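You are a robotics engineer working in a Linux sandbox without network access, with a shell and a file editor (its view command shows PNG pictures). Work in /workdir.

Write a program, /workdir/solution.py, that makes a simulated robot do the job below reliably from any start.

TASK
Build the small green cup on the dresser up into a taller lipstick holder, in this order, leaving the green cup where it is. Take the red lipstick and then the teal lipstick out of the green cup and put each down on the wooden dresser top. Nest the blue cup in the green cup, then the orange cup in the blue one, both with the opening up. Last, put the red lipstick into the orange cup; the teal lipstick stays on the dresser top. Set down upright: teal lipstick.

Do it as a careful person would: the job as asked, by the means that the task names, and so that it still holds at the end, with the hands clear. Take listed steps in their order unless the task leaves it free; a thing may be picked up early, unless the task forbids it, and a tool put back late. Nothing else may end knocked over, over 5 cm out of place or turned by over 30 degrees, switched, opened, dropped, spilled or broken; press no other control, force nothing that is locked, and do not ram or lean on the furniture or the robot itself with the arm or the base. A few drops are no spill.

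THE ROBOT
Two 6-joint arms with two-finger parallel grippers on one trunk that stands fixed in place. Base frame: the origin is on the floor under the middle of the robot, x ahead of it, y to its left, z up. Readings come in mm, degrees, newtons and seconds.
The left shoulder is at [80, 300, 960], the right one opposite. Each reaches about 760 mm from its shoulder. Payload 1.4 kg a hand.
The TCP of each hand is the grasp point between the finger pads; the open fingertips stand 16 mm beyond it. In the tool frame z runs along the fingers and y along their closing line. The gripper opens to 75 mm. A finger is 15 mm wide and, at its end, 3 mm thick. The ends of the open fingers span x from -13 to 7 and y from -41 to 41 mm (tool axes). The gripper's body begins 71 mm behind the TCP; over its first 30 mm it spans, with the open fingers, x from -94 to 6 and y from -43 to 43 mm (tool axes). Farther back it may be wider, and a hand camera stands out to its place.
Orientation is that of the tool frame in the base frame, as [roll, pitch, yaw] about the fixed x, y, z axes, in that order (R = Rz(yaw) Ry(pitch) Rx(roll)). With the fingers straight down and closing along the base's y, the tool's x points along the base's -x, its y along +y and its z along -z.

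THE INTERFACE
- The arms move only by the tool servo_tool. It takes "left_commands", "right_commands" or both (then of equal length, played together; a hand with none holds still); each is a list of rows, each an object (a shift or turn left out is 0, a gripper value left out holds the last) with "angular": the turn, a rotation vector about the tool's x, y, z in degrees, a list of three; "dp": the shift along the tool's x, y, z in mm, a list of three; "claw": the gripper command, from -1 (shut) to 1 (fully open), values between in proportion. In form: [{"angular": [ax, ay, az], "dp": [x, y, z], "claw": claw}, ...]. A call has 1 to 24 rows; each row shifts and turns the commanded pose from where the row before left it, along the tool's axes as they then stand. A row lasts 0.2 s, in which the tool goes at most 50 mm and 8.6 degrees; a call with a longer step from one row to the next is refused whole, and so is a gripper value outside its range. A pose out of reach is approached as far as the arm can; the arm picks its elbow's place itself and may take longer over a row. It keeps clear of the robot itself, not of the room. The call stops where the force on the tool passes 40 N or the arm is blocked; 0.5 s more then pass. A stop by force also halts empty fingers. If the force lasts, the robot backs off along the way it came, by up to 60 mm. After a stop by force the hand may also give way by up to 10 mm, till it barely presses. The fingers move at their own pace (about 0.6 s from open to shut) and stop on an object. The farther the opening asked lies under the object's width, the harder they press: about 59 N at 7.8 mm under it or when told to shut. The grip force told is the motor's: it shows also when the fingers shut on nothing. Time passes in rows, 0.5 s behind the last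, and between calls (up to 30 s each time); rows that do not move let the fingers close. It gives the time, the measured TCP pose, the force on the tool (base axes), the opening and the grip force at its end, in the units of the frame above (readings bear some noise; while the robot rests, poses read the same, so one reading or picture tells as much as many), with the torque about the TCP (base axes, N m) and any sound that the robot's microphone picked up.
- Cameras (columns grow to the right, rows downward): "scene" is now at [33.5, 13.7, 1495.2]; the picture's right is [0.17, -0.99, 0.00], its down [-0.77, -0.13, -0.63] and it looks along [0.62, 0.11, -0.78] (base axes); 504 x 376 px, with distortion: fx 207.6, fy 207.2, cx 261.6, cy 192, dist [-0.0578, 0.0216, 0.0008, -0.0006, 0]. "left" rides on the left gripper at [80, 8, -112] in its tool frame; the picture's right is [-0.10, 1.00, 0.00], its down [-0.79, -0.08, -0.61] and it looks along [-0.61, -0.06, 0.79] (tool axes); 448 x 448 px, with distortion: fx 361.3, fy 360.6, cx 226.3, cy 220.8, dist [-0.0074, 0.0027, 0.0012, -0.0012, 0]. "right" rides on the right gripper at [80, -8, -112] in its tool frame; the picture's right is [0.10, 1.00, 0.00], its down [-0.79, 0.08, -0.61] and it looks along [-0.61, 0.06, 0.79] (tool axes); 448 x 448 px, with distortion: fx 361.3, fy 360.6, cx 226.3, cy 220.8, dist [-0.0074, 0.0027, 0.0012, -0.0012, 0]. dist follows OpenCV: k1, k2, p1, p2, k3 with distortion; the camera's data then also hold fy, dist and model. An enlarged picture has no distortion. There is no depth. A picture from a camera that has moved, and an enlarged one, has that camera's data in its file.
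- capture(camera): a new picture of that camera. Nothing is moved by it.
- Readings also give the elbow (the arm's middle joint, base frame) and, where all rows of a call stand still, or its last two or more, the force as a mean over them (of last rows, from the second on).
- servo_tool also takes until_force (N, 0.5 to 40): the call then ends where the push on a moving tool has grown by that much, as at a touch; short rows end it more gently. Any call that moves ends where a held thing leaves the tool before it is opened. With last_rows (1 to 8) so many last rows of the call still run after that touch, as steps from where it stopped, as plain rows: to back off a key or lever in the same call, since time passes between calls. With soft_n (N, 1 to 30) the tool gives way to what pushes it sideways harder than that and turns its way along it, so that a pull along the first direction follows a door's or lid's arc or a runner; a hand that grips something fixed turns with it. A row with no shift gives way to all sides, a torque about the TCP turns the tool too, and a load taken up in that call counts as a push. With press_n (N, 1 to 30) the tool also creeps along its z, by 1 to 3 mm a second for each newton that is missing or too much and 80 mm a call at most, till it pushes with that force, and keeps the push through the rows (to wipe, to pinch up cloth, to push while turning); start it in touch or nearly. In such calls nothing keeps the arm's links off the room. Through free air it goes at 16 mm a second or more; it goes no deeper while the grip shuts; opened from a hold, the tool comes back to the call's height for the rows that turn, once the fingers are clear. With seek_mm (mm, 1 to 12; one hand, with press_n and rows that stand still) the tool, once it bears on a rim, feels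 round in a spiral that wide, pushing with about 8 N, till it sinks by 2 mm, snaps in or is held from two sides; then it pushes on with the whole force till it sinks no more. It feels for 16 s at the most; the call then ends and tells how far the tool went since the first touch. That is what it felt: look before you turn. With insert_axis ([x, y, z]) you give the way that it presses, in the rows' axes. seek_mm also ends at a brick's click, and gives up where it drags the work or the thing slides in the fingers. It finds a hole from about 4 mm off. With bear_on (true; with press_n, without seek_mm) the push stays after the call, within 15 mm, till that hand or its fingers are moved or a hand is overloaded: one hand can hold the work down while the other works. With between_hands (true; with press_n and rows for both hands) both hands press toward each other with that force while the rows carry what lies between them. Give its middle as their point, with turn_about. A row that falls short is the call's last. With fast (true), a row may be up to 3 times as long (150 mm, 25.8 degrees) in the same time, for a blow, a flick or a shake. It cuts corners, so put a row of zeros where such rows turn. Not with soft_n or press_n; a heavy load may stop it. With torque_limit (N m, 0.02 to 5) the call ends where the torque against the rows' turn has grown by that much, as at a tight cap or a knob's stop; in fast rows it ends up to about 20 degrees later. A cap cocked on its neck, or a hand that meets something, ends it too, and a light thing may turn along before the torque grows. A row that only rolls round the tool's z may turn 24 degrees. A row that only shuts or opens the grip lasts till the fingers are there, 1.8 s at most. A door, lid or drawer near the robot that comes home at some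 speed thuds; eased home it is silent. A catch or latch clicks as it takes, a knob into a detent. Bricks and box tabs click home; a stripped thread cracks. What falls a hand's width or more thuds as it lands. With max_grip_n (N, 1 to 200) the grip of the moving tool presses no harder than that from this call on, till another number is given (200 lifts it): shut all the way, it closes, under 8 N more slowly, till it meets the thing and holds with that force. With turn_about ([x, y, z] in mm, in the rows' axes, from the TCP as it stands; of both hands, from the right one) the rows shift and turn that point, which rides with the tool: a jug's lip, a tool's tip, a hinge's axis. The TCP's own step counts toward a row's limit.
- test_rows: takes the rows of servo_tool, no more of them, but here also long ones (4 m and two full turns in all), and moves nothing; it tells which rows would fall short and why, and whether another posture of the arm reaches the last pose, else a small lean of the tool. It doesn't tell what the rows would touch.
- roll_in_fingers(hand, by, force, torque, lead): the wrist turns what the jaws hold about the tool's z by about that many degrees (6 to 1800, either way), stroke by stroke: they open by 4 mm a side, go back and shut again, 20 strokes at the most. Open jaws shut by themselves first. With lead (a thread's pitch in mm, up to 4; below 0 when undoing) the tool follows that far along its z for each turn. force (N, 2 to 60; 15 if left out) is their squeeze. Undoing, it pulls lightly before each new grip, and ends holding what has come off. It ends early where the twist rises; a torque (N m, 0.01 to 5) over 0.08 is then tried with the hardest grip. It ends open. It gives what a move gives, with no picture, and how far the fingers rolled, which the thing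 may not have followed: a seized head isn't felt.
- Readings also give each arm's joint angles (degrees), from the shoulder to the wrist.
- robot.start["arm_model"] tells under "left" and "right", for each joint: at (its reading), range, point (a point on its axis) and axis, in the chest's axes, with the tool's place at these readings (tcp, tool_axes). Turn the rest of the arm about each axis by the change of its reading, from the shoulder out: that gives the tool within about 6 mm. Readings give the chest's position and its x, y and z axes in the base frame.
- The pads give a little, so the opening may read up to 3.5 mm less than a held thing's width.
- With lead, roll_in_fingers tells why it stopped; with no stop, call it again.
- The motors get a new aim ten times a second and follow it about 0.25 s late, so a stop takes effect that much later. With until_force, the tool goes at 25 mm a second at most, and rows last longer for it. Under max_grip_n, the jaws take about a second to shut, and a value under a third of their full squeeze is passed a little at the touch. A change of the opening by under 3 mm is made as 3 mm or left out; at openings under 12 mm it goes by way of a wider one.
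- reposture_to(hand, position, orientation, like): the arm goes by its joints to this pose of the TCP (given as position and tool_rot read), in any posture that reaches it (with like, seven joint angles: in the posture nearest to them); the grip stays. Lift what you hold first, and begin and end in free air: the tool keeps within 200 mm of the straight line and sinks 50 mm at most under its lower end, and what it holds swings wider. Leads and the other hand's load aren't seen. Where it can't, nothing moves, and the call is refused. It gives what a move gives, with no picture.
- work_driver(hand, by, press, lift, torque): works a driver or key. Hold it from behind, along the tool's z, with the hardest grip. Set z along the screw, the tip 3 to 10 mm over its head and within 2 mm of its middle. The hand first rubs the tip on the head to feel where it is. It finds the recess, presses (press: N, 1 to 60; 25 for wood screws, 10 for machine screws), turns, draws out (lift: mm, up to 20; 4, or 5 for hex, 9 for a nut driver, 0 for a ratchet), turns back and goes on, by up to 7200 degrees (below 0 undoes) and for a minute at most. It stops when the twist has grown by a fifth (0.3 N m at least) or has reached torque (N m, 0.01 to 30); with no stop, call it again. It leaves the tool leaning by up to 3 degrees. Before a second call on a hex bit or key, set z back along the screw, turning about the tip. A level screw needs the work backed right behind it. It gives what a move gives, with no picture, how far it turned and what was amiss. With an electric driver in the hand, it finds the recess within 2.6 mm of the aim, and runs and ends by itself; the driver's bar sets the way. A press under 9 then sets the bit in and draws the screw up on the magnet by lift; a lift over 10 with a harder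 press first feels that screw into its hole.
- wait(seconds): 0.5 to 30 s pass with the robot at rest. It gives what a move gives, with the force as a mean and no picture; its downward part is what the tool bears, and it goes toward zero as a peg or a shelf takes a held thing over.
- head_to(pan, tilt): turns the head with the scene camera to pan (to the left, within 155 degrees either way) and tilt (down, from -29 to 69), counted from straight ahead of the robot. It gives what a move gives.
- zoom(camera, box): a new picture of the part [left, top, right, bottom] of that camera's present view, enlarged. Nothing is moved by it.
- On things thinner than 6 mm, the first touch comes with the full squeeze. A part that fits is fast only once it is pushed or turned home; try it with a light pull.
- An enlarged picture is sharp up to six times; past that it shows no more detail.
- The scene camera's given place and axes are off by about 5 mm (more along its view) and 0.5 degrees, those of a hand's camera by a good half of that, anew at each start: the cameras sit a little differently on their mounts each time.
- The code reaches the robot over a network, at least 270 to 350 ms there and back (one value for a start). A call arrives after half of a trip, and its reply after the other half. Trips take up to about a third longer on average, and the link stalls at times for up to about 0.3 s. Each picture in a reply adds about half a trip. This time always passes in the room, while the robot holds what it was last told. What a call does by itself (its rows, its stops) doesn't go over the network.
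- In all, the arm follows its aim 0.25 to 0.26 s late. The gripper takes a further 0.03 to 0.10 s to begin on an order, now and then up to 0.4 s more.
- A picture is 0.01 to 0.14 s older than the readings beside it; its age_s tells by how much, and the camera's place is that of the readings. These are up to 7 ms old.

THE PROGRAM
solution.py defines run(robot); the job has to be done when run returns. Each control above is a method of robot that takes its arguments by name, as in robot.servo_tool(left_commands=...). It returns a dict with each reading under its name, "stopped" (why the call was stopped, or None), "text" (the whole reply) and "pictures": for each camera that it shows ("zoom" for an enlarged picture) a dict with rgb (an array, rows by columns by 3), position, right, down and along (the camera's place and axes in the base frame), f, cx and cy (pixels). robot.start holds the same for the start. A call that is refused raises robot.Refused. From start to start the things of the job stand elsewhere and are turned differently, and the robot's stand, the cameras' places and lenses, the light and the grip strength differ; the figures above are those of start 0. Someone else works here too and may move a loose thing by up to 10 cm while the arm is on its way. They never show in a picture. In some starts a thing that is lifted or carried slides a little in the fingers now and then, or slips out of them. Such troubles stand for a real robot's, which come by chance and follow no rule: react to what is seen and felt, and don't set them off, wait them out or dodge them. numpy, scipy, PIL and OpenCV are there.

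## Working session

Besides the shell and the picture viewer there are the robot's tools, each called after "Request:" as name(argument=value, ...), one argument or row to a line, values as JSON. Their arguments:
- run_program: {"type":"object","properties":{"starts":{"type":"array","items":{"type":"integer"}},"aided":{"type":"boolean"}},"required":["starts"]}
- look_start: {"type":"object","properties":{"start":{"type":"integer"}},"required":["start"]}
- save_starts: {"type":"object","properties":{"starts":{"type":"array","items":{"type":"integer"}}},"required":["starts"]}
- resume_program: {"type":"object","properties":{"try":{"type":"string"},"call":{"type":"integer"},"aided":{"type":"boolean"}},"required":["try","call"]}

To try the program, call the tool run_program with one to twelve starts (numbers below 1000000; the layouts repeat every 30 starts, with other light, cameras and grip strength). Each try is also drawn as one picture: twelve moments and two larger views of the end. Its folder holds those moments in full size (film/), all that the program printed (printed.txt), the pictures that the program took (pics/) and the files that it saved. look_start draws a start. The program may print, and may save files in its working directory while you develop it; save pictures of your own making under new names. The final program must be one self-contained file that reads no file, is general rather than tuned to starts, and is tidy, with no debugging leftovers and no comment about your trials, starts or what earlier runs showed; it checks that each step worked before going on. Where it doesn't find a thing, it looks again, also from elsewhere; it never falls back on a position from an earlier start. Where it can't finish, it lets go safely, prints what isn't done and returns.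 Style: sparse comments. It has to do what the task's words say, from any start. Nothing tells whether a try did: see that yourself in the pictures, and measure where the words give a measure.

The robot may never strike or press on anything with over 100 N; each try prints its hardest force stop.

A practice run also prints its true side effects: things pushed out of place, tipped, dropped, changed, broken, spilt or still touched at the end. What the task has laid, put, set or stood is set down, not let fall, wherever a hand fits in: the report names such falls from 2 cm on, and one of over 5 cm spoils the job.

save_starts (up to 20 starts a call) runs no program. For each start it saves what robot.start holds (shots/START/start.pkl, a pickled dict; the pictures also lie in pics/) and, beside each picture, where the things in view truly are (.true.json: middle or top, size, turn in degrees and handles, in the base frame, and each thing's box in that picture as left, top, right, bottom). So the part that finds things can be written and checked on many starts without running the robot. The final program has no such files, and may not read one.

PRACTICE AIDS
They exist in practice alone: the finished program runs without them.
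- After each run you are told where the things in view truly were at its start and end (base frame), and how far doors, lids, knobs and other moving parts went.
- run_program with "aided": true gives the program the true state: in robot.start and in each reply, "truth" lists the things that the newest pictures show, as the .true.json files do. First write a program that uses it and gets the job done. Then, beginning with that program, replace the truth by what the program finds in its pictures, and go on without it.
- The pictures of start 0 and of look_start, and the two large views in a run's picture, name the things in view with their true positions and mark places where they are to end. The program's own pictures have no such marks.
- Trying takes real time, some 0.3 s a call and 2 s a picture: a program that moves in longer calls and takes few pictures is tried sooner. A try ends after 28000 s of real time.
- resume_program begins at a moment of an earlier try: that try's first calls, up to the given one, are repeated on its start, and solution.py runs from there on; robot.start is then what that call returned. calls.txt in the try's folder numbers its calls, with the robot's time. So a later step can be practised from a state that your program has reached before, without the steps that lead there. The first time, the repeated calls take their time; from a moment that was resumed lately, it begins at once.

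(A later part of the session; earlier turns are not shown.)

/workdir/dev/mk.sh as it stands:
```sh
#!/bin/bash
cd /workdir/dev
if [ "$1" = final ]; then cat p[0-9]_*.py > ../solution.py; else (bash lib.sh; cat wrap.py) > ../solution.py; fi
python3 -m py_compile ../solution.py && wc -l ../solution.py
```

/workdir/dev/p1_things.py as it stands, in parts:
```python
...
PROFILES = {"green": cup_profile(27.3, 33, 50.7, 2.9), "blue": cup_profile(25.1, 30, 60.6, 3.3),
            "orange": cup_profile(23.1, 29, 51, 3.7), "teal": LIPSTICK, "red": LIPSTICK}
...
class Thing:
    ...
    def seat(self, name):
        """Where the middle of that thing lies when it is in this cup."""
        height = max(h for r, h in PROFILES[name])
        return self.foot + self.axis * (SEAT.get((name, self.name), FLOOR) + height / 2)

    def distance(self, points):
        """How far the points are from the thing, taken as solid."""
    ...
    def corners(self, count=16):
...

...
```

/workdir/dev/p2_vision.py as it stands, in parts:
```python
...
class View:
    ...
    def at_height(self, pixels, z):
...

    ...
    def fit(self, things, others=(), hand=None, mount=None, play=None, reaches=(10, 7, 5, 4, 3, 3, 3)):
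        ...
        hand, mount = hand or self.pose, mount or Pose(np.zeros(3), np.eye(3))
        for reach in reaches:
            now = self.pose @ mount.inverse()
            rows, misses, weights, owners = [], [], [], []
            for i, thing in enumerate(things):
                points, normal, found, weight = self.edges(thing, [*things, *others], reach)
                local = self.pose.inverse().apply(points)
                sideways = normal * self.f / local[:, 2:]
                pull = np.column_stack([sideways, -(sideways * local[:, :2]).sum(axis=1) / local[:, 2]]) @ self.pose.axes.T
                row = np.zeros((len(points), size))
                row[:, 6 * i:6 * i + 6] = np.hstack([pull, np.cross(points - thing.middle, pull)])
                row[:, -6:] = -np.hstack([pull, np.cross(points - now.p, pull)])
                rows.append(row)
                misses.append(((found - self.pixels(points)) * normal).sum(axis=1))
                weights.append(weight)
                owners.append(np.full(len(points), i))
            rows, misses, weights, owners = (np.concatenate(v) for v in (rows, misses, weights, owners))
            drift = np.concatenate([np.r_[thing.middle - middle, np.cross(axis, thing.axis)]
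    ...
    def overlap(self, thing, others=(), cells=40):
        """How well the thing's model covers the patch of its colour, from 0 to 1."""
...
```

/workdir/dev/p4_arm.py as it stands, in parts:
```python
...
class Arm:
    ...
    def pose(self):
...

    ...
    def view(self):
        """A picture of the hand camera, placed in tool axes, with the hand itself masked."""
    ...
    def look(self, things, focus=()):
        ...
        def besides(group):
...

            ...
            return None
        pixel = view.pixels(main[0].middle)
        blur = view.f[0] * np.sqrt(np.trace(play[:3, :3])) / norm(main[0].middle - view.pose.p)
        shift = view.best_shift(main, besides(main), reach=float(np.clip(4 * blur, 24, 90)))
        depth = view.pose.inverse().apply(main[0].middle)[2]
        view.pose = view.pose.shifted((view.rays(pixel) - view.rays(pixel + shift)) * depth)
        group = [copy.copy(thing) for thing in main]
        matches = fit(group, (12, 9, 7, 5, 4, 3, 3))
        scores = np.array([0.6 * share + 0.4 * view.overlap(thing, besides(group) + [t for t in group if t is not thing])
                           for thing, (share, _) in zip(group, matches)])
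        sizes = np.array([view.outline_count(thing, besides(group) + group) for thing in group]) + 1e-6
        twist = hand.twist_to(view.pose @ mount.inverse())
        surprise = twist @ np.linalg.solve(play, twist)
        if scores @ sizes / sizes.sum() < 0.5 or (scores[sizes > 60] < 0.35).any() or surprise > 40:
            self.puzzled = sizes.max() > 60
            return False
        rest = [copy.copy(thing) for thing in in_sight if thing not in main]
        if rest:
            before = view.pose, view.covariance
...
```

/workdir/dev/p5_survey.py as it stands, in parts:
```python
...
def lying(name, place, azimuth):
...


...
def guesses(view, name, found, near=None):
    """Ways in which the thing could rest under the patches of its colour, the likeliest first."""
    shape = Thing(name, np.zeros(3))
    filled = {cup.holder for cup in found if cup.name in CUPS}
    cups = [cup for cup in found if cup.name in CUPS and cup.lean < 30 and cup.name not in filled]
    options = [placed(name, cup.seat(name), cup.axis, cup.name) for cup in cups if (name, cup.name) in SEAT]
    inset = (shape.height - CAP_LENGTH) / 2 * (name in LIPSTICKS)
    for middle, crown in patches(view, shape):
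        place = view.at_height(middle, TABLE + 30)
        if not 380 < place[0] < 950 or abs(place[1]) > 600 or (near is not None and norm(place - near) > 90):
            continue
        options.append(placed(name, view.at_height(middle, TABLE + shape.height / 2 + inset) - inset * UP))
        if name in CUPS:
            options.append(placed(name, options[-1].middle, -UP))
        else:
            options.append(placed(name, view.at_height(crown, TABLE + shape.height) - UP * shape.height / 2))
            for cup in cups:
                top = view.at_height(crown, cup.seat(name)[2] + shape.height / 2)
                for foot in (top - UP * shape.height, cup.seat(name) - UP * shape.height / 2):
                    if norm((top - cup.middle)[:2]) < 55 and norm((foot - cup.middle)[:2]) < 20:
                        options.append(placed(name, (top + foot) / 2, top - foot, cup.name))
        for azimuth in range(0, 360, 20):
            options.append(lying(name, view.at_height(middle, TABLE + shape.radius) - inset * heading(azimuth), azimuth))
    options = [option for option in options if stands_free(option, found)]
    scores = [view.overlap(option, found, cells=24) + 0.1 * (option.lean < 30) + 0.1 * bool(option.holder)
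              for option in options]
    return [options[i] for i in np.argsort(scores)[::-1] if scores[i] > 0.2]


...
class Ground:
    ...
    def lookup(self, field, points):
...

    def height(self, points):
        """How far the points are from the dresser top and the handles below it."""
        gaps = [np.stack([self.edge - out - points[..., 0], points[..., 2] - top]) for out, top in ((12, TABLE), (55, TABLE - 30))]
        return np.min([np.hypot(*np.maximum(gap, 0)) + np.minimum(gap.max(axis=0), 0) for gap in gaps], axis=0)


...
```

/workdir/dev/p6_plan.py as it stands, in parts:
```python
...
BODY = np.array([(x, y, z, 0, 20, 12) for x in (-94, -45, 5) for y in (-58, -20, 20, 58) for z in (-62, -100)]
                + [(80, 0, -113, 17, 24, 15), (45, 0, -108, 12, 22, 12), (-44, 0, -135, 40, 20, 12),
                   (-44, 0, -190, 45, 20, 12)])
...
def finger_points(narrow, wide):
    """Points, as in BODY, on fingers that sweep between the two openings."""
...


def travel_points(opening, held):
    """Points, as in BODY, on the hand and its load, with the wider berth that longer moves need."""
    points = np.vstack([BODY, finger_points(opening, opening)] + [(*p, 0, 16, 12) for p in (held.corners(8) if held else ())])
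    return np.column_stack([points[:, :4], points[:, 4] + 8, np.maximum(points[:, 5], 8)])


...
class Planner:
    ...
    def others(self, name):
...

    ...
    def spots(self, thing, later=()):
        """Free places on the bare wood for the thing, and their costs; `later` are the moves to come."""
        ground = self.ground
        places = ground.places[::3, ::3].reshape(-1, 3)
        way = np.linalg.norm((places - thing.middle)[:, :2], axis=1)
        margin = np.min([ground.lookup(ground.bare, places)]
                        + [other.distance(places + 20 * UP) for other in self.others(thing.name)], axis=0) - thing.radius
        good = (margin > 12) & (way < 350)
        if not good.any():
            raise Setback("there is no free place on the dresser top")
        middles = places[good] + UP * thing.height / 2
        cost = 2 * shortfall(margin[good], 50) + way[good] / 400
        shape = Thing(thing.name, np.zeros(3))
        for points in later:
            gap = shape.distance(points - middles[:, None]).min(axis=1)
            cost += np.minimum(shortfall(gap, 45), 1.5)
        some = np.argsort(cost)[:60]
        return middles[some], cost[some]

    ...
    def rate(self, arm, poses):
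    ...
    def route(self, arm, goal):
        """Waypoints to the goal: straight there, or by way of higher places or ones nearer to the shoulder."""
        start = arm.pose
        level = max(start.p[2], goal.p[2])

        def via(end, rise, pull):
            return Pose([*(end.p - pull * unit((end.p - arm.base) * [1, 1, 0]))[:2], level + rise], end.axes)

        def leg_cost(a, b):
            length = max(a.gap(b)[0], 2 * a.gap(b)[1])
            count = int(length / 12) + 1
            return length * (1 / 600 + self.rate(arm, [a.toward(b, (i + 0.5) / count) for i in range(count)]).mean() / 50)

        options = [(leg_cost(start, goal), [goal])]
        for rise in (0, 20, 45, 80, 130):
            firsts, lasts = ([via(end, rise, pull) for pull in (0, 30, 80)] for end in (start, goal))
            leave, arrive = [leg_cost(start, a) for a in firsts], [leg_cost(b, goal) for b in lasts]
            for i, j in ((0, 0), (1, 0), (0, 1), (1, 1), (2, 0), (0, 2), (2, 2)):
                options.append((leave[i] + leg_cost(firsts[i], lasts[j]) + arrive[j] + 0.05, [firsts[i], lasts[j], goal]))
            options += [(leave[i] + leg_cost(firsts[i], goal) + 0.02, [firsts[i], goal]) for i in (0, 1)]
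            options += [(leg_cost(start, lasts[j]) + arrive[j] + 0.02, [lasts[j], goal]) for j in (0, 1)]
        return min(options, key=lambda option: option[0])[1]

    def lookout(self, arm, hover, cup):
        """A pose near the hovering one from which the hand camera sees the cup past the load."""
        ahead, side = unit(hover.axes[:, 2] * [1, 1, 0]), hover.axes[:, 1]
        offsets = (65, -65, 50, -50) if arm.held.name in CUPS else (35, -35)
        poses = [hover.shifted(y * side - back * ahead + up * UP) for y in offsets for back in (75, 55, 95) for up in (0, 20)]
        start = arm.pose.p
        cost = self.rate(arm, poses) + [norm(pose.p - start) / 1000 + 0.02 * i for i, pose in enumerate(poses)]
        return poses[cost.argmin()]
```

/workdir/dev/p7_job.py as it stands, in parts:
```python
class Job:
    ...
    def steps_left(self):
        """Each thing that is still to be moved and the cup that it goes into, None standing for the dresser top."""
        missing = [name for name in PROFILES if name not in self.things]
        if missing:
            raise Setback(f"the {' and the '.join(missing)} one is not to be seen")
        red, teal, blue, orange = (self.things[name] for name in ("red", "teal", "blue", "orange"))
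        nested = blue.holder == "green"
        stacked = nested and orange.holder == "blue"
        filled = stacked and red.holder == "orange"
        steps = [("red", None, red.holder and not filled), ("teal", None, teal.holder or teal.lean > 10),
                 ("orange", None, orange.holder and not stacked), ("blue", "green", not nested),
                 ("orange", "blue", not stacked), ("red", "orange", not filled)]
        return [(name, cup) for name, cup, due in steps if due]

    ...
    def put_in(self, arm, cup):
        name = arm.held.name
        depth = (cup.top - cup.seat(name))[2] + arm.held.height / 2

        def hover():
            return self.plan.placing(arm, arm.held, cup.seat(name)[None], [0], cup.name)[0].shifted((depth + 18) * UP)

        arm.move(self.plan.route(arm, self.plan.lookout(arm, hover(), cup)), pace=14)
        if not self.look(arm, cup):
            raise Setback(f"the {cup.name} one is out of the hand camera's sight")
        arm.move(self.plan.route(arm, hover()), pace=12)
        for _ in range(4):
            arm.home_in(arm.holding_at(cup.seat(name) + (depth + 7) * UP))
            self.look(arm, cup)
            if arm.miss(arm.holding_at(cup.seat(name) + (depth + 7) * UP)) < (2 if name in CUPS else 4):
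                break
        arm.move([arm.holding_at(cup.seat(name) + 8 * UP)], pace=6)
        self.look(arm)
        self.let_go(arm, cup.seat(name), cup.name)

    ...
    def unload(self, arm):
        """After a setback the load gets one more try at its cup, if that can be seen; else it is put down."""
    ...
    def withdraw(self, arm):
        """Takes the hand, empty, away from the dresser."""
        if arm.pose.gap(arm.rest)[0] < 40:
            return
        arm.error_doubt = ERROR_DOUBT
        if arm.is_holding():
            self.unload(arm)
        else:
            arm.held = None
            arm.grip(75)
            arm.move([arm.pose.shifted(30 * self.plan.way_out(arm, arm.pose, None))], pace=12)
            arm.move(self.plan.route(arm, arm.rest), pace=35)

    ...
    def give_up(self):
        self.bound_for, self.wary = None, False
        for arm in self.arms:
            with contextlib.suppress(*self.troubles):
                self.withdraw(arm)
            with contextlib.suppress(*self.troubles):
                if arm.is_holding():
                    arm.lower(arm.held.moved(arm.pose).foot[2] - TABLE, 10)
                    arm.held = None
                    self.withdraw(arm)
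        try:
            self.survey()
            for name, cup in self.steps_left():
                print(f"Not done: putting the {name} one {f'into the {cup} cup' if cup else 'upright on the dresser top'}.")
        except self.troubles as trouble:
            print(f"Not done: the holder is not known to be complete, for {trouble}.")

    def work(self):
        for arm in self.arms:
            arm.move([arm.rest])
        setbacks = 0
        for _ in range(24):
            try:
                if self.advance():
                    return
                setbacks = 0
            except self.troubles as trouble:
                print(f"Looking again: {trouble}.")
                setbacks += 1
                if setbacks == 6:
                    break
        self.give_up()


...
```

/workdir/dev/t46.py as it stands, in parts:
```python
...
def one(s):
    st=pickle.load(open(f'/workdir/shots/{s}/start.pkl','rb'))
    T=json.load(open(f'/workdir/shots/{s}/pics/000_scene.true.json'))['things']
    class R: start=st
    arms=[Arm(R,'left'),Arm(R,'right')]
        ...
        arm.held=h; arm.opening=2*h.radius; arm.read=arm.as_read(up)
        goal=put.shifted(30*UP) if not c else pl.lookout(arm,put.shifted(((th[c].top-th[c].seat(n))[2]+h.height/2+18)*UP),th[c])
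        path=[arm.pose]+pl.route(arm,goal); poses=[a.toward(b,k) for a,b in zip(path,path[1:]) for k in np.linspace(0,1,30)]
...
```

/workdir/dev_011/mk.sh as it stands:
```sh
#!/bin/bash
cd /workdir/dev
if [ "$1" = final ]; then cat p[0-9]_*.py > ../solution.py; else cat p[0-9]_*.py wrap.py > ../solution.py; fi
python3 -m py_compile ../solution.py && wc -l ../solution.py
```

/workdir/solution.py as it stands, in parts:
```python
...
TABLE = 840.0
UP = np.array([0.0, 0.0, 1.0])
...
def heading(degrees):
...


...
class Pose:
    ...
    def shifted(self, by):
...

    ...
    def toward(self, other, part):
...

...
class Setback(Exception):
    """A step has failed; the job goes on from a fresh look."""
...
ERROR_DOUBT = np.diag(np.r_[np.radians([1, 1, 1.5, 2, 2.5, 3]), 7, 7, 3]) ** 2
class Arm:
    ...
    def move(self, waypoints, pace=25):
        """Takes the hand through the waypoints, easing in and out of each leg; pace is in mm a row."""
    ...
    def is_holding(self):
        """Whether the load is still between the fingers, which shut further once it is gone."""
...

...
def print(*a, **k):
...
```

```bash
cd /workdir/dev
python3 - <<'EOF'
def sub(path, old, new):
    s = open(path).read(); assert s.count(old) == 1, (path, old, s.count(old)); open(path, 'w').write(s.replace(old, new))
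sub('p1_things.py', "max(h for r, h in PROFILES[name])", "max(h for _, h in PROFILES[name])")
sub('p6_plan.py', "def lookout(self, arm, hover, cup):", "def lookout(self, arm, hover):")
sub('p7_job.py', "self.plan.lookout(arm, hover(), cup)", "self.plan.lookout(arm, hover())")
sub('t46.py', "*UP),th[c])", "*UP))")
sub('p2_vision.py', """                pull = np.column_stack([sideways, -(sideways * local[:, :2]).sum(axis=1) / local[:, 2]]) @ self.pose.axes.T
""", """                inward = -(sideways * local[:, :2]).sum(axis=1) / local[:, 2]
                pull = np.column_stack([sideways, inward]) @ self.pose.axes.T
""")
sub('p4_arm.py', """        scores = np.array([0.6 * share + 0.4 * view.overlap(thing, besides(group) + [t for t in group if t is not thing])
                           for thing, (share, _) in zip(group, matches)])
""", """        overlaps = [view.overlap(thing, besides(group) + [t for t in group if t is not thing]) for thing in group]
        scores = np.array([0.6 * share + 0.4 * overlap for (share, _), overlap in zip(matches, overlaps)])
""")
sub('p5_survey.py', """            options.append(lying(name, view.at_height(middle, TABLE + shape.radius) - inset * heading(azimuth), azimuth))
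""", """            place = view.at_height(middle, TABLE + shape.radius) - inset * heading(azimuth)
            options.append(lying(name, place, azimuth))
""")
sub('p5_survey.py', """        gaps = [np.stack([self.edge - out - points[..., 0], points[..., 2] - top]) for out, top in ((12, TABLE), (55, TABLE - 30))]
""", """        gaps = [np.stack([self.edge - out - points[..., 0], points[..., 2] - top])
                for out, top in ((12, TABLE), (55, TABLE - 30))]
""")
sub('p6_plan.py', """    points = np.vstack([BODY, finger_points(opening, opening)] + [(*p, 0, 16, 12) for p in (held.corners(8) if held else ())])
""", """    load = [(*p, 0, 16, 12) for p in held.corners(8)] if held else []
    points = np.vstack([BODY, finger_points(opening, opening), *load])
""")
sub('p6_plan.py', """        margin = np.min([ground.lookup(ground.bare, places)]
                        + [other.distance(places + 20 * UP) for other in self.others(thing.name)], axis=0) - thing.radius
""", """        gaps = [other.distance(places + 20 * UP) for other in self.others(thing.name)]
        margin = np.min([ground.lookup(ground.bare, places), *gaps], axis=0) - thing.radius
""")
sub('p6_plan.py', """            return length * (1 / 600 + self.rate(arm, [a.toward(b, (i + 0.5) / count) for i in range(count)]).mean() / 50)
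""", """            poses = [a.toward(b, (i + 0.5) / count) for i in range(count)]
            return length * (1 / 600 + self.rate(arm, poses).mean() / 50)
""")
sub('p6_plan.py', """                options.append((leave[i] + leg_cost(firsts[i], lasts[j]) + arrive[j] + 0.05, [firsts[i], lasts[j], goal]))
""", """                cost = leave[i] + leg_cost(firsts[i], lasts[j]) + arrive[j] + 0.05
                options.append((cost, [firsts[i], lasts[j], goal]))
""")
sub('p6_plan.py', """        poses = [hover.shifted(y * side - back * ahead + up * UP) for y in offsets for back in (75, 55, 95) for up in (0, 20)]
""", """        poses = [hover.shifted(y * side - back * ahead + up * UP)
                 for y in offsets for back in (75, 55, 95) for up in (0, 20)]
""")
sub('p7_job.py', """                print(f"Not done: putting the {name} one {f'into the {cup} cup' if cup else 'upright on the dresser top'}.")
""", """                where = f"into the {cup} cup" if cup else "upright on the dresser top"
                print(f"Not done: putting the {name} one {where}.")
""")
EOF
bash mk.sh final; awk 'length > 120' ../solution.py; grep -n "#" ../solution.py | cut -c1-150; grep -n -i "start [0-9]\|trial\|debug\|open(\|truth\|pickle" ../solution.py; sed -n '/^class Job/,/def search/p' ../solution.py
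```

```text
1444 ../solution.py
112:# The things are bodies of revolution; a profile lists (radius, height) from the foot's middle round.
123:# How far above a cup's foot the next cup comes to rest in it.
238:# Hue from and to, and the least saturation, of each colour in linear light, where sheen leaves the hue alone.
241:# Red, green and blue of the room as a whole, the dresser top and its drawers, in plain light.
464:# A finger's edge as the hand camera sees it and its corners, in tool axes, y counted from its pad.
524:        # What the readings miss: an angle at each joint, and a shift between the arm and the head camera.
528:        # Each joint trails its command by its sag, and by its friction in the sense of its last motion (degrees).
606:            # Joints that turn fast trail unevenly, which takes the hand off its line.
617:            # A stop leaves the command unknown; in free air it shows in where the hand comes to rest.
876:        # So slight a lean cannot last.
987:# Rows of x, y, z in tool axes, a radius, the clearance wanted and what a touch costs.
1153:                # A finger may have shoved it to anywhere in its cup.
class Job:
    def __init__(self, robot):
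        self.head, self.arms = Head(robot), [Arm(robot, side) for side in ("left", "right")]
        self.troubles = (Setback, robot.Refused, ValueError, cv2.error)
        self.things, self.plan, self.bad_grasps = {}, None, []
        self.bound_for, self.wary = None, True

    def recheck(self, names):
        """Looks with the head. If a thing has moved, what the hand cameras lately learnt from it is void."""
        seen, overview = self.head.survey(names, self.things)
        moved = any(norm((thing.middle - self.things[name].middle)[:2]) > 9
                    for name, thing in seen.items() if name in self.things and not thing.holder)
        for arm in self.arms:
            if moved:
                arm.error, arm.error_doubt = arm.trusted_error, ERROR_DOUBT
            arm.trusted_error = arm.error.copy()
        return seen, overview

    def survey(self):
        self.things, overview = self.recheck(PROFILES)
        self.plan = Planner(self.things, Ground(overview, self.things.values()), self.bad_grasps)
        for arm in self.arms:
            if len(self.things) < len(PROFILES):
                self.search(arm)
                self.plan.ground = Ground(overview, self.things.values())

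    def search(self, arm):
```

```bash
cd /workdir/dev
python3 - <<'EOF'
def sub(path, old, new):
    s = open(path).read(); assert s.count(old) == 1, (path, old, s.count(old)); open(path, 'w').write(s.replace(old, new))
sub('p7_job.py', """        red, teal, blue, orange = (self""", """        if self.things["green"].lean > 30:
            raise Setback("the green cup has fallen over")
        red, teal, blue, orange = (self""")
sub('p7_job.py', """        arm.error_doubt = ERROR_DOUBT
        if arm.is_holding():
            self.unload(arm)
""", """        arm.error_doubt = ERROR_DOUBT
        if self.plan is None:
            arm.move([arm.rest])
        elif arm.is_holding():
            self.unload(arm)
""")
sub('p7_job.py', """        for arm in self.arms:
            arm.move([arm.rest])
        setbacks = 0
""", """        setbacks = 0
""")
sub('p7_job.py', """the holder is not known to be complete, for {trouble}.""", """the holder could not be finished and checked, for {trouble}.""")
EOF
bash mk.sh final; cp ../solution.py sol_024_final.py; sed -n '/def withdraw/,$p' ../solution.py
```

```text
1446 ../solution.py
    def withdraw(self, arm):
        """Takes the hand, empty, away from the dresser."""
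        if arm.pose.gap(arm.rest)[0] < 40:
            return
        arm.error_doubt = ERROR_DOUBT
        if self.plan is None:
            arm.move([arm.rest])
        elif arm.is_holding():
            self.unload(arm)
        else:
            arm.held = None
            arm.grip(75)
            arm.move([arm.pose.shifted(30 * self.plan.way_out(arm, arm.pose, None))], pace=12)
            arm.move(self.plan.route(arm, arm.rest), pace=35)

    def advance(self):
        """Looks at what has been done and takes the next step. Tells whether there was none left."""
        for arm in self.arms:
            self.withdraw(arm)
        self.survey()
        steps = self.steps_left()
        if steps:
            self.transfer(*steps[0])
        return not steps

    def give_up(self):
        self.bound_for, self.wary = None, False
        for arm in self.arms:
            with contextlib.suppress(*self.troubles):
                self.withdraw(arm)
            with contextlib.suppress(*self.troubles):
                if arm.is_holding():
                    arm.lower(arm.held.moved(arm.pose).foot[2] - TABLE, 10)
                    arm.held = None
                    self.withdraw(arm)
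        try:
            self.survey()
            for name, cup in self.steps_left():
                where = f"into the {cup} cup" if cup else "upright on the dresser top"
                print(f"Not done: putting the {name} one {where}.")
        except self.troubles as trouble:
            print(f"Not done: the holder could not be finished and checked, for {trouble}.")

    def work(self):
        setbacks = 0
        for _ in range(24):
            try:
                if self.advance():
                    return
                setbacks = 0
            except self.troubles as trouble:
                print(f"Looking again: {trouble}.")
                setbacks += 1
                if setbacks == 6:
                    break
        self.give_up()


def run(robot):
    Job(robot).work()
```

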